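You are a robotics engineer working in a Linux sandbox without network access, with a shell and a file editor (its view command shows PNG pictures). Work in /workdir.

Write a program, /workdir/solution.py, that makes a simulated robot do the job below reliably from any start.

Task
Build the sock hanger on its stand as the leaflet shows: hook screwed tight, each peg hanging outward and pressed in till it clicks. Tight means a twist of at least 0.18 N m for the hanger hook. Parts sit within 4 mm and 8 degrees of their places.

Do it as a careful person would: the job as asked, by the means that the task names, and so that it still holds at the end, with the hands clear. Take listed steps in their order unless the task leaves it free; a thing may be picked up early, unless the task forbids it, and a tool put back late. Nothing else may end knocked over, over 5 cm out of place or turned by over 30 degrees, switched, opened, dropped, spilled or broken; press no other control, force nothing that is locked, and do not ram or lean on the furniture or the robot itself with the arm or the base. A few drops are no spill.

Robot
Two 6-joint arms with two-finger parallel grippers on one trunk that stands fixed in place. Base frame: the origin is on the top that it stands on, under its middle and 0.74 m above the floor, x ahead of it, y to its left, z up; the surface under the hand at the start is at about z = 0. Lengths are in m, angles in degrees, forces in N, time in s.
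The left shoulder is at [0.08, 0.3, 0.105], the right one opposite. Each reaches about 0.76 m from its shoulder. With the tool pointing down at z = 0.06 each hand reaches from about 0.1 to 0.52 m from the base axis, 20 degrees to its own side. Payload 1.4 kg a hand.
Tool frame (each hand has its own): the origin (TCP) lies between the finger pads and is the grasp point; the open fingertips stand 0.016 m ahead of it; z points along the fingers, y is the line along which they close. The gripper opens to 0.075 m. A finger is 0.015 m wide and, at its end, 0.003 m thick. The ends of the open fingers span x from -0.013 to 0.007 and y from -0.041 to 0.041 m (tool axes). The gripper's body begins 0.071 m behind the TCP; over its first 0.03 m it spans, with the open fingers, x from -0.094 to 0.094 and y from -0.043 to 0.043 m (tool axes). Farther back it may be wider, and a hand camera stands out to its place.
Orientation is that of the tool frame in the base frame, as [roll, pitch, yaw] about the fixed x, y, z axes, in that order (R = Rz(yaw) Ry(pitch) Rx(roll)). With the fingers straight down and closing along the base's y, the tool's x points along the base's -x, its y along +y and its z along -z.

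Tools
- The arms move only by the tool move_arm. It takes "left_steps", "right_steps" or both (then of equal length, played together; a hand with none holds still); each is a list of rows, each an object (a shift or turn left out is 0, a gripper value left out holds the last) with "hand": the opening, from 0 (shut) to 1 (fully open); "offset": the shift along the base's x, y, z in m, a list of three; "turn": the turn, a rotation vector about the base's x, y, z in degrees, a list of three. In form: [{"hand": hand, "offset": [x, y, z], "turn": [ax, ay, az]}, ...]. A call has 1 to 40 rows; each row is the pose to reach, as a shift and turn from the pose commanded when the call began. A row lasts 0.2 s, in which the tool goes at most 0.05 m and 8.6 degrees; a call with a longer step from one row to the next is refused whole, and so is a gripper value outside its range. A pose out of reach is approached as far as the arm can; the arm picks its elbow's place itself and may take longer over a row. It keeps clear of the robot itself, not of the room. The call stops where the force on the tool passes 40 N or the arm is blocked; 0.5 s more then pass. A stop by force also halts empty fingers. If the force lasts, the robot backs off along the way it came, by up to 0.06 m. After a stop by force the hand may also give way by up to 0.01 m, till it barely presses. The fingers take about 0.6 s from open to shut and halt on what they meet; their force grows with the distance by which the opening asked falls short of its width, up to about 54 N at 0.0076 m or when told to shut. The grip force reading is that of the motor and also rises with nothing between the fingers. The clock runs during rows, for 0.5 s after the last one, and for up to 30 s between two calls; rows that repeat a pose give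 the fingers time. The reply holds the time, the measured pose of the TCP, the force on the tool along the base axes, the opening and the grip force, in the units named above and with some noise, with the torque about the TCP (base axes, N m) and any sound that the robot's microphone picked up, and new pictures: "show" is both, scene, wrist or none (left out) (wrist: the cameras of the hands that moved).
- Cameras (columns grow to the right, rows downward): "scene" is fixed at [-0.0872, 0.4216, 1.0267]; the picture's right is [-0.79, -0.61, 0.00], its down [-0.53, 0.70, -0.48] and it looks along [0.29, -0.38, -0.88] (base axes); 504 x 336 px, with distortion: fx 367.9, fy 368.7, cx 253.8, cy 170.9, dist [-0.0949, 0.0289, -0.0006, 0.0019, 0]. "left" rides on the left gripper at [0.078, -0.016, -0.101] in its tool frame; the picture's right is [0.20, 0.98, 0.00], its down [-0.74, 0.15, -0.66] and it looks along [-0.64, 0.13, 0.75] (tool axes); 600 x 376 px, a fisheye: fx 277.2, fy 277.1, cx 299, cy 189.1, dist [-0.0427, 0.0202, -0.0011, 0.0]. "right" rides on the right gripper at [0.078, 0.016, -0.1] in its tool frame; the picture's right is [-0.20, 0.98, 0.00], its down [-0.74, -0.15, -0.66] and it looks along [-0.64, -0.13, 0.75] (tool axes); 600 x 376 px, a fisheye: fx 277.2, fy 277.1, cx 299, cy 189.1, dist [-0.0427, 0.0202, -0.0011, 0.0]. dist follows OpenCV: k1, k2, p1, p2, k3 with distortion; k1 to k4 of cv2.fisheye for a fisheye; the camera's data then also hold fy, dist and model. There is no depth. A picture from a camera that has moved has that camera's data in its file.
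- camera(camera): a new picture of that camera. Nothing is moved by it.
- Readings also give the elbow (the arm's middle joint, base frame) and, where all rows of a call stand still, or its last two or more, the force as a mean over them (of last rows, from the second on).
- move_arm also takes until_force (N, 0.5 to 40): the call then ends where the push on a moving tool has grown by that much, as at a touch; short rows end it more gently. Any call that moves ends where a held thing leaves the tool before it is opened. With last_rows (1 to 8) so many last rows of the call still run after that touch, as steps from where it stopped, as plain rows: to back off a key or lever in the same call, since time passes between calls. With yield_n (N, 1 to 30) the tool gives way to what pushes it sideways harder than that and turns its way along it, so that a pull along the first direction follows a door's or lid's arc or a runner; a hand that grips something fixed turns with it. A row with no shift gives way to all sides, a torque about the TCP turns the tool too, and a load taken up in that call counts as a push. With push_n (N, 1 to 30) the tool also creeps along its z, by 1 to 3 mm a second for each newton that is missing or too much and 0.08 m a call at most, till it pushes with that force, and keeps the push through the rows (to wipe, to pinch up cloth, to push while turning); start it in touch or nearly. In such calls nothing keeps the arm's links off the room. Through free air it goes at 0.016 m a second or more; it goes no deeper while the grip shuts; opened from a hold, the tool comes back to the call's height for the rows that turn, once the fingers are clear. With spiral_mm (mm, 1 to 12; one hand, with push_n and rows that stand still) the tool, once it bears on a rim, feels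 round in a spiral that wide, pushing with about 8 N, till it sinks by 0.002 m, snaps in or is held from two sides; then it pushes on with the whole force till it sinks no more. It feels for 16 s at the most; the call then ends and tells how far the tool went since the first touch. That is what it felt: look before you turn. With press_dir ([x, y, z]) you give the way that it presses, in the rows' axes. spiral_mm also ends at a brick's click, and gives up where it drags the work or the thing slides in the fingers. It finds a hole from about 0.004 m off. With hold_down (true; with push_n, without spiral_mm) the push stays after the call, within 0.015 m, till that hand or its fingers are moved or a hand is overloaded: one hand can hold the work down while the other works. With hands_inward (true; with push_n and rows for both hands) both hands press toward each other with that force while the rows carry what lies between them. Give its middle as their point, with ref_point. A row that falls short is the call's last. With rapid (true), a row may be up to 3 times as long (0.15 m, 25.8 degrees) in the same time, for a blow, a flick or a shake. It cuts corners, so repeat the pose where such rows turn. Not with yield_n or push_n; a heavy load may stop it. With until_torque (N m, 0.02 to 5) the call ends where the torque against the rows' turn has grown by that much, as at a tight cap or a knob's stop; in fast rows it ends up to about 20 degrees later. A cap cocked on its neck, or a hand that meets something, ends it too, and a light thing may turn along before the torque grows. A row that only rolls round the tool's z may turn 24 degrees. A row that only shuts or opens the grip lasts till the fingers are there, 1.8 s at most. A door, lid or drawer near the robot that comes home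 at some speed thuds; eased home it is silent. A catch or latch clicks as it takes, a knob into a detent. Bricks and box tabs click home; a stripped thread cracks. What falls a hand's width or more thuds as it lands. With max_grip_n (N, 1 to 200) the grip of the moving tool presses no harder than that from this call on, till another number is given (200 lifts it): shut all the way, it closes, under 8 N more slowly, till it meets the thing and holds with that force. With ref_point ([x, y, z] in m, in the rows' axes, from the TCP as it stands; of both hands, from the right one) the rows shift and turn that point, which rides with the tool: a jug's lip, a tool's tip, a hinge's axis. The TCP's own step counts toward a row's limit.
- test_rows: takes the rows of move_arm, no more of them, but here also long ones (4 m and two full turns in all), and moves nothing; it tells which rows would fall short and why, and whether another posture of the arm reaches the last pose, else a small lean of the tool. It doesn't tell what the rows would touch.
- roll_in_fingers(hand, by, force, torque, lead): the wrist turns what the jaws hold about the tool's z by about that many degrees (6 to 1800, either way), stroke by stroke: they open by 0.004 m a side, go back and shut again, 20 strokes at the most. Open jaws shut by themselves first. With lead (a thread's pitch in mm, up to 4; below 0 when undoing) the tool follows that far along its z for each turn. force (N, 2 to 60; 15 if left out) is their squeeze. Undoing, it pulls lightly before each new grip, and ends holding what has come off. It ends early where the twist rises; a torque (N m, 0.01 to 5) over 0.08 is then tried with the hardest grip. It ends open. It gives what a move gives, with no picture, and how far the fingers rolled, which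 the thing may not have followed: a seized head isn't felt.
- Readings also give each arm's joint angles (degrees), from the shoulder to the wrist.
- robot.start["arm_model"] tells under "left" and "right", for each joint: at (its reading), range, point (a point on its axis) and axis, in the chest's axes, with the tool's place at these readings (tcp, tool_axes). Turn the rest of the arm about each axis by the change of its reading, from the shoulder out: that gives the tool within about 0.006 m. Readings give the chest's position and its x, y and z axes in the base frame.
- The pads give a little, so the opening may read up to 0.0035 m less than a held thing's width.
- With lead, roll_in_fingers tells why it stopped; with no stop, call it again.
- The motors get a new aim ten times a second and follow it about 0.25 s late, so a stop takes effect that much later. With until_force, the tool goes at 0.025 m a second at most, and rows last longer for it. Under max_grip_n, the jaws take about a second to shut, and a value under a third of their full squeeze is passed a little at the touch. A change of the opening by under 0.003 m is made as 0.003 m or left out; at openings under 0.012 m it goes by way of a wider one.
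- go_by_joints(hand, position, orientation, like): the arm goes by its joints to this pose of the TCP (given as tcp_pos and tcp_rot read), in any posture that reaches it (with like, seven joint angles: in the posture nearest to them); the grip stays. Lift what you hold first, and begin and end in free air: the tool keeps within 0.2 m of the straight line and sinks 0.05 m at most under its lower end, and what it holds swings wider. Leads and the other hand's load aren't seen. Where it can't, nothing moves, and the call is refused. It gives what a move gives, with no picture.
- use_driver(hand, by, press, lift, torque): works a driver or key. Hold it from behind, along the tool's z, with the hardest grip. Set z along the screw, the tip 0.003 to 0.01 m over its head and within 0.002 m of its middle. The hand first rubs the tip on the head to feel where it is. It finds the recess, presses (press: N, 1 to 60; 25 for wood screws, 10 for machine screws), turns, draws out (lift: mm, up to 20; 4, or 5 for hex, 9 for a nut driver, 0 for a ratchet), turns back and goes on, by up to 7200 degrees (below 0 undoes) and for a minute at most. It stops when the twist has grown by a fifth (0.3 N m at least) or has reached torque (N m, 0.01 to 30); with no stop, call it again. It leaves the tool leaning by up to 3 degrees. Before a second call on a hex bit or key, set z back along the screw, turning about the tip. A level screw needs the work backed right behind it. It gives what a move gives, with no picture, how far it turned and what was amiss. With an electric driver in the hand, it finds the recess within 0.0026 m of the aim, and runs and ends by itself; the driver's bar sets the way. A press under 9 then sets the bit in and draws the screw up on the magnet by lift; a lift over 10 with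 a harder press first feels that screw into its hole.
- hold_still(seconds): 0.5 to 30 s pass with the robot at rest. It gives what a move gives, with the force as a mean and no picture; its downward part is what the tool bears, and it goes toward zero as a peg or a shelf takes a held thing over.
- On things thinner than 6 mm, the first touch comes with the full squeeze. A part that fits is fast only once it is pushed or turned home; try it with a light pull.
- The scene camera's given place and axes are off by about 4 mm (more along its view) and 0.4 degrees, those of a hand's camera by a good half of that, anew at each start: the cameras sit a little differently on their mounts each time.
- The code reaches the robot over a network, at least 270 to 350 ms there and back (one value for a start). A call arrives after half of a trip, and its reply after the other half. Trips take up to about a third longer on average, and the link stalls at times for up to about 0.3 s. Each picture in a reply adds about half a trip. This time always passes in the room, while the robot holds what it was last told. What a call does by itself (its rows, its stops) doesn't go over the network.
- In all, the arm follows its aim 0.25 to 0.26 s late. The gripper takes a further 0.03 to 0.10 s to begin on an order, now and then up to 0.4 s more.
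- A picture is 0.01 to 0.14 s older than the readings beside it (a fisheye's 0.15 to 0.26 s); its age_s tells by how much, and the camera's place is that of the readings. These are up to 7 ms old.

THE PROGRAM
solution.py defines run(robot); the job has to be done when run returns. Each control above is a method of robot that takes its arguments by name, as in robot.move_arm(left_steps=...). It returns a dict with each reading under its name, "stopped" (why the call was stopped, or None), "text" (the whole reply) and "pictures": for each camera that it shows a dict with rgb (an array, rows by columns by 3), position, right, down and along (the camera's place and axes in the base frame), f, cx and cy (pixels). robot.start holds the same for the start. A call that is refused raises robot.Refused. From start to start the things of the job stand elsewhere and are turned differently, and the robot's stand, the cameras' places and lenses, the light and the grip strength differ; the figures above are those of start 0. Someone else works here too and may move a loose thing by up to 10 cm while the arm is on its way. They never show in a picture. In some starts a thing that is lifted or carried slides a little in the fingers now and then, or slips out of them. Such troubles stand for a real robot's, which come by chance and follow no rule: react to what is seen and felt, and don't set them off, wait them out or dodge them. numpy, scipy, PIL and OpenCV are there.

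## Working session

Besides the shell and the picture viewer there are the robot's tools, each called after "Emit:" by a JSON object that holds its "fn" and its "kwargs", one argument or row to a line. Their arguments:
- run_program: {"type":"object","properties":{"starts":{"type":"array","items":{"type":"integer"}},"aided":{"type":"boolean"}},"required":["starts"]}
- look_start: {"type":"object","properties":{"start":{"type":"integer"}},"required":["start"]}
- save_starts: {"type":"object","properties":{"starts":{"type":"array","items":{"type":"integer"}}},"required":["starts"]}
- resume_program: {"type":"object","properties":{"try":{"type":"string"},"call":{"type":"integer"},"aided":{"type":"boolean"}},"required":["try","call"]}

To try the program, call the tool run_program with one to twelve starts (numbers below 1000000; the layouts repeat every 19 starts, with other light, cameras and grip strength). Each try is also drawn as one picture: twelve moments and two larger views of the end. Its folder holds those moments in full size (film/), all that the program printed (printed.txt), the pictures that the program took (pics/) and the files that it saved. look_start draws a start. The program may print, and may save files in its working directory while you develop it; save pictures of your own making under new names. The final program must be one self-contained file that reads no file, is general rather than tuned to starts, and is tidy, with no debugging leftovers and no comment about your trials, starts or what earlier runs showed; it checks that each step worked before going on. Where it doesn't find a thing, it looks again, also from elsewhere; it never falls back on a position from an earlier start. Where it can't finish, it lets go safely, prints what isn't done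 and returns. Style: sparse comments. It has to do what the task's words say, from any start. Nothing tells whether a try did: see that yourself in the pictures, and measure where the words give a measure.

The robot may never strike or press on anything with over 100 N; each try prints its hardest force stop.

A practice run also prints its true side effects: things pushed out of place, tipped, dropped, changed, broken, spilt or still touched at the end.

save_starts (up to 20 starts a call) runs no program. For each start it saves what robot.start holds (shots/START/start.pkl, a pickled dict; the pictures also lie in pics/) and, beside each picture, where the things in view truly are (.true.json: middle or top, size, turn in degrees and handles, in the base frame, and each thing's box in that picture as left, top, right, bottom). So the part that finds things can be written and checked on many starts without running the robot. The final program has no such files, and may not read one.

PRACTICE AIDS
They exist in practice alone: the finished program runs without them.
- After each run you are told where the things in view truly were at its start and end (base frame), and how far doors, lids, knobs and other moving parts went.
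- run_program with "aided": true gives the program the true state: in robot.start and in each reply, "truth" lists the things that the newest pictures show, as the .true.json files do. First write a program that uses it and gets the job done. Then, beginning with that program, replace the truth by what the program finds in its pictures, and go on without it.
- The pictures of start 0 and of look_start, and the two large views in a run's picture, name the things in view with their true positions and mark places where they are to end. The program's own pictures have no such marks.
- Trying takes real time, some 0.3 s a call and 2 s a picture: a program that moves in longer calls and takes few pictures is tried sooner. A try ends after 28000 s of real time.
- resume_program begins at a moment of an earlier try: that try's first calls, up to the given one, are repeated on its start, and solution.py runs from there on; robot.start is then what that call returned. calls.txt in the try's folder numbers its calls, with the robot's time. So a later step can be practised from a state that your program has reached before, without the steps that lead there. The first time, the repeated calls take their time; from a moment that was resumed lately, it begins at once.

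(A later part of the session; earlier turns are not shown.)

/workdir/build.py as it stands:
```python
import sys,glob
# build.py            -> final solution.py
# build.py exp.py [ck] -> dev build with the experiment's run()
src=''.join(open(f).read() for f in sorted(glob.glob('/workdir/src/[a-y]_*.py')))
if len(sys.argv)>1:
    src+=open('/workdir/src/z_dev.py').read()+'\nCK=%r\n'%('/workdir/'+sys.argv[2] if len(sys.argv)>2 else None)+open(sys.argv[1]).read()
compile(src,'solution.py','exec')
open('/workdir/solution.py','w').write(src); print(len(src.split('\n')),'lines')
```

```bash
cd /workdir; cat src/c_view.py src/d_fit.py src/z_dev.py exp/e6.py; cat mock.py t35.py
```

```text
# ---------------------------------------------------------------- pictures

class View:
    """One picture with its lens; T is where its camera is read to be."""

    def __init__(self, pic):
        self.rgb = np.ascontiguousarray(pic["rgb"])
        self.T = pose(pic["position"], square_up(np.array([pic["right"], pic["down"], pic["along"]]).T))
        self.f = np.array([pic["f"], pic.get("fy", pic["f"])], float)
        self.c = np.array([pic["cx"], pic["cy"]], float)
        self.k = np.r_[np.array(pic.get("dist", []), float), np.zeros(5)][:5]
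        self.fisheye = pic.get("model") == "fisheye"
        self.h, self.w = self.rgb.shape[:2]
        self.soft = cv2.GaussianBlur(self.rgb.astype(np.float32), (0, 0), 0.7)
        self.free = np.zeros((self.h, self.w), np.uint8)
        self.free[2:-2, 2:-2] = 1
        if self.fisheye:
            v, u = np.mgrid[:self.h, :self.w]
            self.free[np.hypot(u - self.c[0], v - self.c[1]) > 0.48 * self.w] = 0
        self.cache = {}

    def project(self, X):
        k = self.k
        if self.fisheye:
            r = np.hypot(X[..., 0], X[..., 1]) + 1e-12
            th = np.minimum(np.arctan2(r, X[..., 2]), 1.6)
            t2 = th * th
            g = th * (1 + t2 * (k[0] + t2 * (k[1] + t2 * (k[2] + t2 * k[3])))) / r
            return X[..., :2] * g[..., None] * self.f + self.c
        z = np.maximum(X[..., 2], 1e-3)
        a, b = np.clip(X[..., 0] / z, -1.5, 1.5), np.clip(X[..., 1] / z, -1.5, 1.5)
        r2 = a * a + b * b
        g = 1 + r2 * (k[0] + r2 * (k[1] + r2 * k[4]))
        x = a * g + 2 * k[2] * a * b + k[3] * (r2 + 2 * a * a)
        y = b * g + k[2] * (r2 + 2 * b * b) + 2 * k[3] * a * b
        return np.stack([x, y], -1) * self.f + self.c

    def rays(self, uv):
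        m = (np.atleast_2d(np.array(uv, float)) - self.c) / self.f
        k = self.k
        if self.fisheye:
            rd = norm(m, axis=1) + 1e-12
            th = rd.copy()
            for _ in range(8):
                t2 = th * th
                th = rd / (1 + t2 * (k[0] + t2 * (k[1] + t2 * (k[2] + t2 * k[3]))))
            return np.c_[m * (np.sin(th) / rd)[:, None], np.cos(th)]
        x = m.copy()
        for _ in range(12):
            x += m - (self.project(np.c_[x, np.ones(len(x))]) - self.c) / self.f
        x = np.c_[x, np.ones(len(x))]
        return x / norm(x, axis=1)[:, None]

    def on_level(self, C, uv, z):
        d = self.rays(uv) @ C[:3, :3].T
        return C[:3, 3] + d * ((z - C[2, 3]) / np.minimum(d[:, 2], -0.05))[:, None]

    def sample(self, image, uv):
        m = np.ascontiguousarray(uv, np.float32)
        shape = m.shape[:-1]
        m = m.reshape(-1, 2)
        n = len(m)
        if n == 0:
            return np.zeros(shape + image.shape[2:], np.float32)
        m = np.vstack([m, np.zeros((-n % 512, 2), np.float32)]).reshape(-1, 512, 2)
        out = cv2.remap(image, m, None, cv2.INTER_LINEAR, borderMode=cv2.BORDER_REPLICATE)
        return out.reshape((-1,) + image.shape[2:])[:n].reshape(shape + image.shape[2:])

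    def is_free(self, uv):
        u = np.clip(np.rint(uv[..., 0]), 0, self.w - 1).astype(int)
        v = np.clip(np.rint(uv[..., 1]), 0, self.h - 1).astype(int)
        return self.free[v, u] > 0

    def cover(self, placed, grow=0):
        """The pixels that shapes (placed in the camera's frame) take up."""
        mask = np.zeros((self.h, self.w), np.uint8)
        for shape, T in placed:
            for ribs in shape.ribs:
                X = apply(T, ribs)
                X = X[X[:, 2] > (0.0 if self.fisheye else 0.05)]
                if len(X) > 2:
                    cv2.fillConvexPoly(mask, cv2.convexHull(np.rint(self.project(X) * 8).astype(np.int32)), 1, shift=3)
        return cv2.dilate(mask, np.ones((2 * grow + 1, 2 * grow + 1))) > 0

    def colour(self, name):
        """How much each pixel has the named colour, from 0 to 1."""
        if name not in self.cache:
            r, g, b = np.log(self.soft + 6).transpose(2, 0, 1)
            if name == "teal":
                m = np.minimum((g - r - 0.10) / 0.3, (g - b + 0.24) / 0.1)
            elif name == "blue":
                m = np.minimum((b - r - 0.15) / 0.3, (b - g - 0.14) / 0.1)
            elif name == "yellow":
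                m = np.minimum((g - b - 0.62) / 0.35, (r - g + 0.05) / 0.1)
            else:
                m = np.ones_like(r)
            self.cache[name] = np.clip(m, 0, 1).astype(np.float32)
        return self.cache[name]

    def edge_pixels(self):
        if "edges" not in self.cache:
            I = 20 * np.sqrt(cv2.GaussianBlur(self.soft, (0, 0), 0.6) + 25)
            gx, gy = cv2.Sobel(I, cv2.CV_32F, 1, 0), cv2.Sobel(I, cv2.CV_32F, 0, 1)
            best = np.argmax(gx * gx + gy * gy, axis=2)[..., None]
            gx, gy = (np.take_along_axis(g, best, 2)[..., 0] for g in (gx, gy))
            on = cv2.Canny(gx.astype(np.int16), gy.astype(np.int16), 13, 22, L2gradient=True) > 0
            self.cache["edges"] = on, np.arctan2(gy, gx)
        return self.cache["edges"][0]

    def edge_distance(self, colour):
        """Distance to the nearest edge pixel, for each of eight edge directions, stacked in rows."""
        if ("distance", colour) not in self.cache:
            on, angle = self.edge_pixels() & (self.free > 0), self.cache["edges"][1]
            if colour:
                on = on & (cv2.dilate(self.colour(colour), np.ones((3, 3))) > 0.5)
            maps = []
            for k in range(8):
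                like = on & (np.abs(wrap(angle - k * math.pi / 8, math.pi)) < 20 * DEG)
                maps.append(np.minimum(cv2.distanceTransform((~like).astype(np.uint8), cv2.DIST_L2, 3), 40))
            self.cache["distance", colour] = np.vstack(maps)
        return self.cache["distance", colour]

    def edge_peaks(self, uv, normal, reach, colour):
        """For each point the strongest edges along its normal: offsets (px) and strengths (0 to 1)."""
        s = np.arange(-reach - 1.5, reach + 1.6, 0.5)
        line = uv[:, None] + s[None, :, None] * normal[:, None]
        tangent = np.c_[-normal[:, 1], normal[:, 0]][:, None]
        rows = [self.sample(self.soft, line + t * tangent) for t in (-1.2, 0, 1.2)]
        I = sum(rows) / 3
        level = (I[:, 2:] + I[:, :-2]).mean(2) / 2 + 25
        across = norm(I[:, 2:] - I[:, :-2], axis=2)
        sideways = norm(rows[2] - rows[0], axis=2)[:, 1:-1] / 2.4
        size = across / np.sqrt(level * 100)
        mid, lo, hi = across[:, 1:-1], across[:, :-2], across[:, 2:]
        peak = (mid >= lo) & (mid > hi) & (mid > 1.3 * sideways[:, 1:-1]) & self.is_free(line[:, 2:-2])
        strength = np.clip((size[:, 1:-1] - 0.022) / 0.10, 0, 1) ** 0.7 * peak
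        if colour:
            own = self.sample(self.colour(colour), line)
            own = np.pad(own, ((0, 0), (2, 2)), mode="edge")
            strength = strength * np.maximum(own[:, :-8], own[:, 8:])
        offset = s[2:-2] + 0.25 * (lo - hi) / np.minimum(lo - 2 * mid + hi, -1e-6)
        best = np.argsort(-strength, axis=1)[:, :4]
        return np.take_along_axis(offset, best, 1), np.take_along_axis(strength, best, 1)


def visible(view, shape, T, others=()):
    """Edge samples of a shape at T (camera frame) that show: indices, pixels and image normals."""
    Ti = inv(T)
    i = np.flatnonzero(shape.facing(Ti[:3, 3]))
    X = apply(T, shape.P[i])
    keep = view.is_free(view.project(X)) & (X[:, 2] > 0.005)
    i, X = i[keep], X[keep]
    keep = ~shape.hides(Ti[:3, 3], shape.P[i])
    centre = apply(T, shape.middle)
    for other, To in others:
        there = apply(To, other.middle)
        s = min(1.0, max(0.0, there @ centre / (centre @ centre)))
        if keep.any() and norm(there - s * centre) < other.radius + shape.radius:
            Oi = inv(To)
            keep[keep] = ~other.hides(Oi[:3, 3], apply(Oi, X[keep]))
    i, X = i[keep], X[keep]
    uv = view.project(X)
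    t = view.project(X + 1e-4 * shape.along[i] @ T[:3, :3].T) - uv
    length = norm(t, axis=1) + 1e-12
    keep = length > 0.25e-4 * view.f[0] / norm(X, axis=1)
    normal = np.c_[-t[:, 1], t[:, 0]] / length[:, None]
    return i[keep], uv[keep], normal[keep]



# ---------------------------------------------------------------- fitting shapes to pictures

RANDOM = np.random.default_rng(1)
UNITS = np.array([MM, MM, MM, DEG, DEG, DEG])


def doubt(*sigma):
    return np.diag((np.array(sigma, float) * UNITS) ** 2)


class Body:
    """Shapes that move as one. T is in the base frame, or in the camera's if held; cov is its doubt at the pivot."""

    def __init__(self, shapes, T, cov=None, held=False, pivot=np.eye(4), weight=1.0):
        self.shapes = [(shapes, np.eye(4))] if isinstance(shapes, Shape) else list(shapes)
        self.T, self.prior, self.cov, self.pivot = T.copy(), T.copy(), cov, pivot
        self.held, self.weight = held, weight
        self.score, self.seen, self.left = 0.0, 0, cov

    def moved(self, d):
        return nudge(self.T @ self.pivot, d) @ inv(self.pivot)

    def off(self):
        return between(self.prior @ self.pivot, self.T @ self.pivot)

    def placed(self, eye):
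        T = self.T if self.held else inv(eye.T) @ self.T
        return [(s, T @ L) for s, L in self.shapes]


def edge_points(view, eye, bodies, blockers=()):
    """For each body and each of its shapes the visible samples: points, directions, pixels, normals, shape."""
    placed = [b.placed(eye) for b in list(bodies) + list(blockers)]
    everything = [p for group in placed for p in group]
    out = []
    for body, group in zip(bodies, placed):
        parts = []
        for (shape, L), here in zip(body.shapes, group):
            i, uv, normal = visible(view, shape, here[1], [p for p in everything if p is not here])
            if len(i):
                parts.append((apply(L, shape.P[i]), shape.along[i] @ L[:3, :3].T, uv, normal, shape))
        out.append(parts)
    return out


def batch_poses(D):
    T = np.tile(np.eye(4), (len(D), 1, 1))
    T[:, :3, :3], T[:, :3, 3] = Rotation.from_rotvec(D[:, 3:]).as_matrix(), D[:, :3]
    return T


def nearness(view, M, P, along, colour, width):
    """For each of the poses M (camera frame), how many of the samples lie on like edges of the picture."""
    Rt = M[:, :3, :3].transpose(0, 2, 1).astype(np.float32)
    X = P.astype(np.float32) @ Rt + M[:, None, :3, 3].astype(np.float32)
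    uv = view.project(X)
    t = view.project(X + 1e-3 * along.astype(np.float32) @ Rt) - uv
    layer = np.rint(np.arctan2(t[..., 0], -t[..., 1]) * 8 / math.pi).astype(int) % 8
    u = np.clip(np.rint(uv[..., 0]), 0, view.w - 1).astype(int)
    v = np.clip(np.rint(uv[..., 1]), 0, view.h - 1).astype(int)
    d = view.edge_distance(colour)[layer * view.h + v, u]
    return np.where(view.free[v, u] > 0, 1 / (1 + (d / width) ** 2), 0.35).sum(1)


def search(view, eye, bodies, free, blockers=(), cov=None, count=250, rounds=9, blur=6.0):
    """Moves one body, or the eye, within its doubt to where the shapes' edges lie on the picture's."""
    cov = free.cov if cov is None else cov
    spread, stiff = np.linalg.cholesky(cov), inv(cov)
    use = [b for b in bodies if b is free or (free is eye and not b.held)]
    rest = [b for b in bodies if b not in use] + list(blockers)
    score = 0.0
    for k in range(rounds):
        if k % 3 == 0:
            found = [(b, p) for b, parts in zip(use, edge_points(view, eye, use, rest)) for p in parts]
            total = sum(len(p[0]) for _, p in found)
            if total < 8:
                return 0.0
            stride = 1 + total // 260
            found = [(b, p[0][::stride], p[1][::stride], p[4].colour) for b, p in found]
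        D = RANDOM.standard_normal((count * (3 if k == 0 else 1), 6)) @ spread.T
        D[0] = 0
        trial = free.T @ free.pivot @ batch_poses(D) @ inv(free.pivot)
        width = blur * (1.3 / blur) ** (k / (rounds - 1))
        gain, n = 0.0, 0
        for body, P, along, colour in found:
            M = inv(trial) @ body.T if free is eye else trial if body.held else inv(eye.T) @ trial
            gain, n = gain + body.weight * nearness(view, M, P, along, colour, width), n + body.weight * len(P)
        away = free.off() + D
        best = np.argsort(0.003 * ((away @ stiff) * away).sum(1) - gain / n)[:max(8, count // 20)]
        free.T, score = trial[best[0]], gain[best[0]] / n
        E = D[best] - D[best[0]]
        spread = np.linalg.cholesky(0.55 * E.T @ E / len(E) + 0.2 * spread @ spread.T + 1e-14 * np.eye(6))
    return score


def refine(view, eye, bodies, blockers=(), reaches=(4, 3, 2)):
    """Least squares on the edges, for the eye and every body that has a doubt. Sets their score, seen and left."""
    free = [b for b in [eye] + list(bodies) if b.cov is not None]
    slot = {id(b): slice(6 * k, 6 * k + 6) for k, b in enumerate(free)}
    stiff = block_diag(*[inv(b.cov) for b in free])
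    for reach in reaches:
        groups = []
        for body, parts in zip(bodies, edge_points(view, eye, bodies, blockers)):
            body.score, body.seen = 0.0, sum(len(p[0]) for p in parts)
            if parts:
                peaks = [view.edge_peaks(p[2], p[3], reach, p[4].colour) for p in parts]
                groups.append([body] + [np.vstack([p[j] for p in parts]) for j in (0, 2, 3)]
                              + [np.vstack([p[j] for p in peaks]) for j in (0, 1)])
        for width in np.geomspace(0.7 * reach, max(0.7, 0.25 * reach), 4):
            H, g = stiff, -stiff @ np.concatenate([b.off() for b in free])
            for body, P, uv0, normal, offset, strength in groups:
                M = body.T if body.held else inv(eye.T) @ body.T
                X = apply(M, P)
                uv = view.project(X)
                r = offset - ((uv - uv0) * normal).sum(1)[:, None]
                w = strength / (1 + (r / width) ** 2) ** 2
                pick = np.argmax(w, axis=1)[:, None]
                r, w, s = (np.take_along_axis(a, pick, 1)[:, 0] for a in (r, w, strength))
                body.score = float(np.mean(np.minimum(1, 2.5 * s) / (1 + (r / 0.9) ** 4)))
                slope = np.stack([((view.project(X + e) - uv) * normal).sum(1) for e in 1e-6 * np.eye(3)], 1) / 1e-6
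                J = np.zeros((len(X), len(stiff)))
                for b, F, sign in ((body, M @ body.pivot, 1), (eye, eye.pivot, -1)):
                    if b.cov is not None and not (b is eye and body.held):
                        local = slope @ F[:3, :3]
                        J[:, slot[id(b)]] = sign * np.c_[local, np.cross(apply(inv(F), X), local)]
                w = w * body.weight * np.minimum(1, (0.16 / norm(X, axis=1)) ** 2)
                H, g = H + J.T @ (J * w[:, None]), g + J.T @ (w * r)
            step = np.linalg.solve(H, g)
            for b in free:
                b.T = b.moved(step[slot[id(b)]])
    cov = inv(H)
    for b in free:
        b.left = cov[slot[id(b)], slot[id(b)]]
    return sum(b.score * b.seen for b in bodies) / max(sum(b.seen for b in bodies), 1)


# ================================================================ DEV ONLY
import pickle, time, os, traceback
np.set_printoptions(suppress=True, linewidth=200, precision=2)
CALLS = [0]
T0 = time.time()
def mm(v): return np.round(np.asarray(v) * 1000, 1)
def six(d): return np.round(np.asarray(d) / UNITS, 1)
def log(*a): print('[%d]' % CALLS[0], *a, flush=True)
class Proxy:
    def __init__(self, robot): self.r = robot; self.start = robot.start; self.Refused = robot.Refused; self.last = robot.start; self.truth = None
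    def __getattr__(self, name):
        f = getattr(self.r, name)
        def call(**kw):
            CALLS[0] += 1
            r = f(**kw); self.last = r
            extra = [l for l in r['text'].split('\n') if not l.startswith(('time', 'left_', 'right_', 'chest', 'left joints', 'right joints', 'head pan'))]
            if (extra or r['stopped']) and name != 'camera': log('   ', name, 'stopped:', r['stopped'], extra)
            if r.get('truth'): self.truth = r['truth']
            return r
        return call
def thing_name(t): return t.kind.name if t.kind else {STAND: 'stand', RACK: 'rack', LEAFLET: 'leaf'}[t.shape]
_look = Skills.look
def dev_look(self, hand, *a, **kw):
    t0 = time.time(); bodies = _look(self, hand, *a, **kw); view, eye = self.seen
    log('look', hand.name, 'eye', six(eye.off()), ' '.join('%s%s:%.2f/%d%s' % ('*' if b.held else '', thing_name(t), b.score, b.seen, str(six(b.off())).replace('  ', ' ') if (b.held or (t.kind and not t.built and t.racked is None)) else '') for t, b in bodies.items() if b.seen), '%.1fs' % (time.time() - t0))
    im = cv2.resize(view.rgb[:, :, ::-1], None, fx=2, fy=2, interpolation=cv2.INTER_CUBIC)
    m = cv2.resize(view.free, None, fx=2, fy=2, interpolation=cv2.INTER_NEAREST) == 0
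    im[m] = im[m] * 0.8 + 25
    bl = [Body(t.shape, t.T) for t in self.world.standing() if t not in bodies]
    for b, parts in zip(bodies.values(), edge_points(view, eye, list(bodies.values()), bl)):
        for p in parts:
            for u, v in p[2]: cv2.circle(im, (int((u * 2 + .5) * 16), int((v * 2 + .5) * 16)), 10, (255, 0, 255) if b.held else (0, 0, 255), -1, cv2.LINE_AA, 4)
    os.makedirs('ov', exist_ok=True); cv2.imwrite('ov/%04d_%s.jpg' % (CALLS[0], hand.name), im[::-1, ::-1], [1, 85])
    pickle.dump((hand.name, hand.mount, hand.width(), hand.q, hand.lash, hand.read, eye.T, eye.prior, [(thing_name(t), b.T, b.held, b.score, b.seen, t.built) for t, b in bodies.items()]), open('ov/%04d.pkl' % CALLS[0], 'wb'))
    return bodies
Skills.look = dev_look
def singletons():
    out = {}
    for k, v in globals().items():
        if isinstance(v, (Shape, Kind)) or (isinstance(v, type) and v.__module__ == Shape.__module__): out[k] = v
    return out
def save(job, name):
    S = {id(v): k for k, v in singletons().items()}; S[id(job.robot)] = 'ROBOT'; memo = {}
    def enc(o):
        if id(o) in S: return ('@', S[id(o)])
        if type(o).__module__ == Shape.__module__:
            if id(o) not in memo:
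                memo[id(o)] = None; memo[id(o)] = (type(o).__name__, {k: enc(v) for k, v in o.__dict__.items() if k != 'seen'})
            return ('#', id(o))
        if isinstance(o, (list, tuple)): return ('L' if isinstance(o, list) else 'T', [enc(v) for v in o])
        if isinstance(o, dict): return ('D', [(enc(k), enc(v)) for k, v in o.items()])
        return ('=', o)
    root = enc(job)
    pickle.dump((root, memo, CALLS[0]), open('ck_%04d.pkl' % CALLS[0], 'wb')); log('CHECKPOINT', name, 'real %.0fs' % (time.time() - T0), 'sim', job.robot.last.get('time'))
def load(path, robot):
    root, memo, n = pickle.load(open(path, 'rb')); S = singletons(); S['ROBOT'] = robot
    objs = {k: object.__new__(S[c]) for k, (c, _) in memo.items()}
    def dec(o):
        t, v = o
        return S[v] if t == '@' else objs[v] if t == '#' else [dec(x) for x in v] if t == 'L' else tuple(dec(x) for x in v) if t == 'T' else {dec(a): dec(b) for a, b in v} if t == 'D' else v
    for k, (c, d) in memo.items(): objs[k].__dict__.update({a: dec(b) for a, b in d.items()})
    CALLS[0] = n
    return dec(root)
def state(hand, T=None, point=(0, 0, 0), tag=''):
    log(tag, hand.name, 'pos', mm(apply(hand.T, point)), 'miss', mm(hand.miss(T, point)) if T is not None else '', 'rot', six(between(T, hand.T))[3:] if T is not None else '', 'F', hand.force, 'M', hand.torque, 'open', mm(hand.opening), 'room %.0f' % (hand.chain.room(hand.q) / DEG))
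def wrap_method(cls, name, after=None, before=None):
    f = getattr(cls, name)
    def g(self, *a, **k):
        if before: before(self, *a, **k)
        r = f(self, *a, **k)
        if after: after(self, r, *a, **k)
        return r
    setattr(cls, name, g)
def gname(g): return '%s/%d/%d' % (np.round(g.name[0]).astype(int).tolist(), g.name[1], g.name[2])
def brief(T): return '%s yaw %.1f tilt %.1f' % (mm(T[:3, 3]), yaw_of(T) / DEG, tilt_of(T) / DEG)
wrap_method(Planner, 'next_move', lambda s, r, *a: log('PLAN', s.kind.name, mm(r[0].middle()), r[1].name, gname(r[2]), 'slot', r[3], '' if r[4] is None else 'RELAY ' + brief(r[4])))
wrap_method(Builder, 'proud', lambda s, r, hand, place: log('   part off', six(between(place, hand.T @ hand.thing.T)), 'tip %.1f' % (r * 1000), 'F', hand.force, 'M', hand.torque, 'lag', six(between(hand.sent, hand.read))[:3]))
wrap_method(Builder, 'release', lambda s, r, *a: log('   released', r.kind.name, brief(r.T)))
wrap_method(Hand, 'wiggle', before=lambda s, *a, **k: log('   wiggle'))
def joints(hand, tag):
    q = hand.chain.solve(hand.sent); q0 = hand.chain.solve(hand.read)
    log(tag, 'true', mm(hand.T[:3, 3]), 'lag', mm(hand.read[:3, 3] - hand.sent[:3, 3]), np.round(rotvec(hand.read[:3, :3] @ hand.sent[:3, :3].T) / DEG, 1), 'dq', None if q is None or q0 is None else np.round((q0 - q) / DEG, 2), 'F', hand.force, 'M', hand.torque)
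# the final program with logging
def after_home(s,r,t,slot):
    d=between(s.place(t.kind,slot),t.T)
    if norm(d[:3])<0.02: log('   HOME?',t.kind.name,slot,six(d),r)
wrap_method(Builder,'is_home',after_home)
wrap_method(Hand,'take',lambda s,r,t,g,T: log('   took',t.kind.name,six(between(g.T,inv(T))),'open',mm(s.opening)))
_fh=Skills.follow_held
def fh(s,view,eye,hand,others):
    b=hand.thing.taken; r=_fh(s,view,eye,hand,others)
    if hand.thing.taken is not b: log('   SLID',six(between(inv(b),inv(hand.thing.taken))),'%.2f'%r.score)
    return r
Skills.follow_held=fh
_go=Hand.go; BEAR=[None]
def go(s,T,*a,**k):
    r=_go(s,T,*a,**k)
    if BEAR[0] is not None: log('   bear',s.name,'depth',mm(BEAR[0][2,3]-T[2,3]),'miss',mm(s.miss(BEAR[0])),'F',s.force)
    return r
Hand.go=go
_bear=Hand.bear
def bear(s,T,f):
    BEAR[0]=T
    try: _bear(s,T,f)
    finally: BEAR[0]=None
Hand.bear=bear
wrap_method(Hand,'sweep',lambda s,r,T,c,a,**k: a<0 and log('   sweep %.0f'%(a/DEG),'Mz',s.torque[2],'open',mm(s.opening),'F',s.force))
wrap_method(Fastener,'straddle',lambda s,r,*a: log('STROKE',gname(r[1]),'z',mm(s.filled[HOOKS,0].T[2,3]-s.place(HOOKS,0)[2,3])))
wrap_method(Fastener,'tighten',lambda s,r,*a: log('TIGHTEN',r))
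wrap_method(Fastener,'skew',lambda s,r: log('SKEW %.2f'%(r/DEG),'Mz',s.busy.torque[2]))
wrap_method(Fastener,'plan_pressing',lambda s,r,*a: log('PRESS',r[0].name,{k:gname(g) for k,g in r[2].items()},'hold',mm(r[1][:3,3]-s.world.stand.T[:3,3]),round(heading_of(r[1])/DEG),round(180-tilt_of(r[1])/DEG)))
wrap_method(Fastener,'press',lambda s,r,h,slot,g: log('PRESSED',slot,s.filled[PEGS,slot].fast))
wrap_method(World,'add',before=lambda s,t: log('   ADD',t.kind.name,brief(t.T),'sure %.2f'%t.sure,'askew' if t.askew else ''))
wrap_method(World,'lose',before=lambda s,t: log('LOSE',t.kind.name,brief(t.T)))
STAGE=[None]
def stage(job):
    t=job.to_do(); name=t[0][0].translate({ord(c):None for c in '0123456789'}) if t else 'end'
    if name!=STAGE[0]:
        STAGE[0]=name; save(job,name)
        if job.ready and job.empty(HUBS):
            for t in job.world.fixtures()+job.world.things: log('  ',thing_name(t),mm(t.middle()),round(yaw_of(t.T)/DEG),round(t.sure,2))
wrap_method(Job,'recover',before=stage)
def ended(job,r):
    save(job,'end'); log('stand',brief(job.world.stand.T))
    for (k,s),t in job.filled.items(): log('  ',k.name,s,brief(t.T))
wrap_method(Job,'leave',ended)
_run=run
def run(robot): _run(Proxy(robot))
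# kinematic stand-in for the robot, to catch Python errors and planning dead ends
from sim import *
exec(open('/workdir/src/z_dev.py').read()); Skills.look=_look
_save=save; save=lambda *a:None
exec(open('/workdir/exp/e6.py').read())
class Mock:
    class Refused(Exception): pass
    def __init__(s,k):
        s.start=shot(k); s.job=None; s.state=dict(s.start); s.cmd={}; s.turned=0; s.rows=0; s.calls=0; s.floor={}
    def camera(s,camera): return s.state
    def move_arm(s,show=None,until_torque=None,until_force=None,**kw):
        (key,rows),=kw.items(); name=key[:-6]; hand=s.job.hands[name=='right']; assert 0<len(rows)<=40
        T0=s.cmd.get(name,hand.sent); prev=T0; st=dict(s.state); st['stopped']=None; st['text']='time'; s.rows+=len(rows)+2.5; s.calls+=1
        if until_torque and s.turned>=5: rows=rows[:2]; st['stopped']='torque'
        for r in rows:
            T=pose(T0[:3,3]+r['offset'],rot(np.array(r['turn'])*DEG)@T0[:3,:3]); d=between(prev,T)
            if norm(d[:3])>0.05 or norm(d[3:])>8.6*DEG: raise s.Refused('step %s'%six(d))
            prev=T
        s.cmd[name]=T; F=0
        if BEAR[0] is not None and T[2,3]<BEAR[0][2,3]:
            F=(BEAR[0][2,3]-T[2,3])*600; T=raised(T,BEAR[0][2,3]-T[2,3])
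            if F>19: st['text']='heard: snap'
        if hand.thing and SEAT[0] is not None:
            P=T@hand.thing.T; G=SEAT[0](); low=G[2,3]+hand.thing.kind.proud*.8
            if P[2,3]<low and norm((P-G)[:2,3])<.006: T=raised(T,low-P[2,3])
        q=hand.chain.solve(T); assert q is not None
        if hand.chain.room(q)<0: log('OUT OF RANGE',name,np.round(q/DEG))
        J=np.array(st[name+'_joint angles'],float); J[hand.chain.use]=q/DEG; st[name+'_joint angles']=J
        st[name+'_tcp_pos']=T[:3,3]; st[name+'_tcp_rot']=Rotation.from_matrix(T[:3,:3]).as_euler('xyz',degrees=True); st[name+'_force']=[0,0,F]
        if 'hand' in rows[-1]: st[name+'_grip_width']=max(rows[-1]['hand']*STROKE,WIDTH[0])
        s.turned+=until_torque is not None
        st[name+'_torque']=[0,0,0.5 if s.turned>5 and s.job.filled[HOOKS,0].fast==False else 0]
        s.state=st; return st
WIDTH=[0]; SEAT=[None]
wrap_method(Builder,'seat',before=lambda s,h,p: SEAT.__setitem__(0,p))
_pick=Skills.pick
def pick(s,hand,thing,grasp): WIDTH[0]=grasp.width-0.001; _pick(s,hand,thing,grasp)
Skills.pick=pick
wrap_method(Hand,'let_go',lambda s,r: WIDTH.__setitem__(0,0))
def look(s,hand,reply=None,focus=None,spread=None):
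    if not focus: return {}
    if focus.kind is HOOKS and focus.built and s.robot.r.turned>5: focus.T[2,3]=s.place(HOOKS,0)[2,3]
    b=focus.body(SEATED); b.score,b.seen=1,100
    return {focus:b}
Skills.look=look
if __name__=='__main__':
  for k in map(int,sys.argv[1:]):
    j0=setup(k); m=Mock(k); job=Job(Proxy(m)); m.job=job; w=job.world
    w.__dict__.update({a:b for a,b in j0.world.__dict__.items() if a!='hands'})
    for h in job.hands: job.park(h)
    job.ready=True; t0=time.time()
    _skew=Fastener.skew
    job.skew=lambda: (_skew(job),2*DEG)[1]
    job.work(); job.leave(); print('RESULT',k,[t[0] for t in job.to_do()],m.calls,'calls',m.rows*0.2,'s',round(time.time()-t0))
from mock import *
import mock,lib
_route=route
def rt(hand,goal,around,opening,bones,margin=0.022):
    try: return _route(hand,goal,around,opening,bones,margin)
    except Trouble:
        print('ROUTE FAIL q',np.round(hand.q/DEG),'goal',np.round(goal/DEG),mm(hand.T[:3,3]),mm(hand.chain.tool(goal)[:3,3]))
        for T in (hand.T,hand.chain.tool(goal)):
            sh=hand.shapes(T,opening)+([(hand.thing.shape,T@hand.thing.T)] if hand.thing else []); print(' gaps',[mm(around.gap([s],.05,-1)) for s in sh])
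        for s in np.linspace(0,1,11):
            out=[]
            for dz in (0,.03,.07,.12,.18):
                q=lifted(hand,hand.q+s*(goal-hand.q),dz)
                if q is None: out.append(None); continue
                T=hand.chain.tool(q); sh=hand.shapes(T,opening)+([(hand.thing.shape,T@hand.thing.T)] if hand.thing else []); out.append((float(mm(around.gap(sh,.05,-1))),float(mm(cdist(hand.bones(q),bones).min()))))
            print(round(s,1),out)
        raise SystemExit
Skills.travel.__globals__['route']=rt
k=int(sys.argv[1])
j0=setup(k); m=Mock(k); job=Job(Proxy(m)); m.job=job; w=job.world
w.__dict__.update({a:b for a,b in j0.world.__dict__.items() if a!='hands'})
for h in job.hands: job.park(h)
job.ready=True; job.work()
```

```bash
cd /workdir; python3 build.py exp/e6.py; cat sim.py lib.py; timeout 500 python3 t35.py 5 2>&1 | tail -30
```

```text
2340 lines
from lib import *
class R: pass
FIX=pickle.load(open('/workdir/fix.pkl','rb'))
def setup(k,upto=None):
    """A Job with the world taken from the truth; kinds in upto are built."""
    r=R(); r.start=shot(k); job=Job(r); w=job.world
    S,L=FIX[k]; w.stand,w.leaflet=Thing(STAND,S),Thing(LEAFLET,L); w.sides=S[1,3]+np.array([-.71,.62])
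    for t in truths(k):
        T=flat(*t['centre'][:2],0,t['yaw']*DEG)
        if t['name']=='hanger arm': w.things.append(Thing(ARM,T@shift(-.0458,0,0),ARMS))
        if t['name']=='hanger hub': w.things.append(Thing(HUB,T,HUBS))
        if t['name']=='hub cover': w.things.append(Thing(COVER,T,COVERS))
        if t['name']=='hanger hook': w.rack=Thing(RACK,raised(T,.008)@inv(HOOK_ON_RACK))
    w.things += [Thing(PEG, w.rack.T @ L, PEGS) for L in PEGS_IN_RACK] + [Thing(HOOK, w.rack.T @ HOOK_ON_RACK, HOOKS)]
    for kind in upto or ():
        for s,t in enumerate(w.of(kind)[:kind.count]):
            t.T=job.place(kind,s); t.built=True; job.filled[kind,s]=t
    return job
import glob,os,json,pickle,sys,time
for f in sorted(glob.glob('/workdir/src/[a-y]_*.py')): exec(compile(open(f).read(),f,'exec'))
np.set_printoptions(suppress=True,linewidth=200,precision=2)
def loadv(path):
    p=json.load(open(path[:-4]+'.json')); p['rgb']=cv2.imread(path)[:,:,::-1].copy(); v=View(p); v.name=path; return v
def shot(k): return pickle.load(open(f'/workdir/shots/{k}/start.pkl','rb'))
def truths(k):
    out={}
    for c in ('scene','left','right'):
        for t in json.load(open(f'/workdir/shots/{k}/pics/000_{c}.true.json'))['things']: out[(t['name'],tuple(t['centre']))]=t
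    return list(out.values())
def overlay(view,objs,C):
    out=[np.zeros((0,2))]; Ts=[(s,inv(C)@T) for s,T in objs]
    for k,(s,T) in enumerate(Ts):
        i,uv,n=visible(view,s,T,Ts[:k]+Ts[k+1:]); out.append(uv)
    return np.vstack(out)

def mm(v): return np.round(np.asarray(v)*1000,1)
def six(d): return np.round(np.asarray(d)/UNITS,1)
[34]    took arm [ 0.  0. -0.  0. -0.  0.] open 10.7
[36]    part off [ 0.   0.  23.2 -0.  -0.  -0. ] tip 23.2 F [0. 0. 0.] M [0. 0. 0.] lag [-0.  0.  0.]
[37]    part off [-0.  -0.  16.2  0.   0.  -0. ] tip 16.2 F [0. 0. 0.] M [0. 0. 0.] lag [ 0.  0. -0.]
[38]    part off [-0.   0.   5.7  0.   0.   0. ] tip 5.7 F [0. 0. 0.] M [0. 0. 0.] lag [-0. -0.  0.]
[39]    part off [ 0. -0.  0. -0. -0. -0.] tip 0.0 F [0. 0. 0.] M [0. 0. 0.] lag [-1.  -0.  -1.7]
[42]    released arm [411.2  -0.4  90. ] yaw -44.5 tilt 0.0
[42]    HOME? arm 7 [ 0. -0.  0. -0.  0. -0.] True
[42] PLAN arm [363.  199.    7.2] left [38, 0, 2]/0/30 slot 1 
[47]    took arm [-0.  0. -0.  0. -0.  0.] open 10.7
[49]    part off [ 0.   0.  23.2 -0.   0.  -0. ] tip 23.2 F [0. 0. 0.] M [0. 0. 0.] lag [ 0.  0. -0.]
[50]    part off [-0.   0.  16.2 -0.   0.  -0. ] tip 16.2 F [0. 0. 0.] M [0. 0. 0.] lag [-0.  0.  0.]
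[51]    part off [ 0.   0.   5.7  0.   0.  -0. ] tip 5.7 F [0. 0. 0.] M [0. 0. 0.] lag [ 0.  0. -0.]
[52]    part off [ 0.  0.  0.  0. -0.  0.] tip 0.0 F [0. 0. 0.] M [0. 0. 0.] lag [-1.   0.  -1.7]
[55]    released arm [410.9  42.   90. ] yaw 45.5 tilt 0.0
[55]    HOME? arm 1 [ 0. -0.  0.  0.  0. -0.] True
[55] PLAN arm [434.  240.    7.2] left [38, 0, 2]/0/20 slot 0 
ROUTE FAIL q [ 38.  38.  52.  86. 120.  83.] goal [  5.  24.  90.  65.  70. -86.] [432.7  64.2 129.9] [434.2 252.2  59. ]
 gaps [np.float64(21.4), np.float64(21.7), np.float64(37.0), np.float64(37.0), np.float64(42.1), np.float64(50.0), np.float64(46.0)]
 gaps [np.float64(24.8), np.float64(24.5), np.float64(50.0), np.float64(50.0), np.float64(50.0), np.float64(50.0), np.float64(50.0)]
0.0 [(21.4, 413.4), (30.5, 415.4), (50.0, 419.5), (50.0, 421.7), (50.0, 428.1)]
0.1 [(0.5, 427.8), (26.4, 429.4), (50.0, 429.5), (50.0, 434.2), (50.0, 439.3)]
0.2 [(3.9, 440.1), (19.5, 441.4), (49.1, 442.0), (50.0, 445.3), (50.0, 449.7)]
0.3 [(-1.4, 451.5), (23.9, 452.6), (49.6, 452.4), (50.0, 455.6), (50.0, 458.8)]
0.4 [(8.8, 461.0), (21.9, 461.1), (50.0, 462.2), (50.0, 464.1), (50.0, 466.6)]
0.5 [(24.7, 470.0), (29.2, 470.2), (50.0, 469.9), (50.0, 471.8), (50.0, 473.7)]
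0.6 [(33.9, 478.4), (39.4, 478.6), (50.0, 476.7), (50.0, 477.6), (50.0, 479.2)]
0.7 [(41.2, 486.2), (50.0, 486.2), (50.0, 482.8), (50.0, 482.4), (50.0, 483.3)]
0.8 [(38.2, 493.3), (50.0, 493.1), (50.0, 494.0), (50.0, 489.2), (50.0, 487.4)]
0.9 [(30.4, 499.7), (50.0, 499.3), (50.0, 499.9), (50.0, 493.6), (50.0, 490.7)]
1.0 [(24.5, 505.5), (47.8, 504.7), (50.0, 504.9), (50.0, 497.1), (50.0, 493.0)]
```

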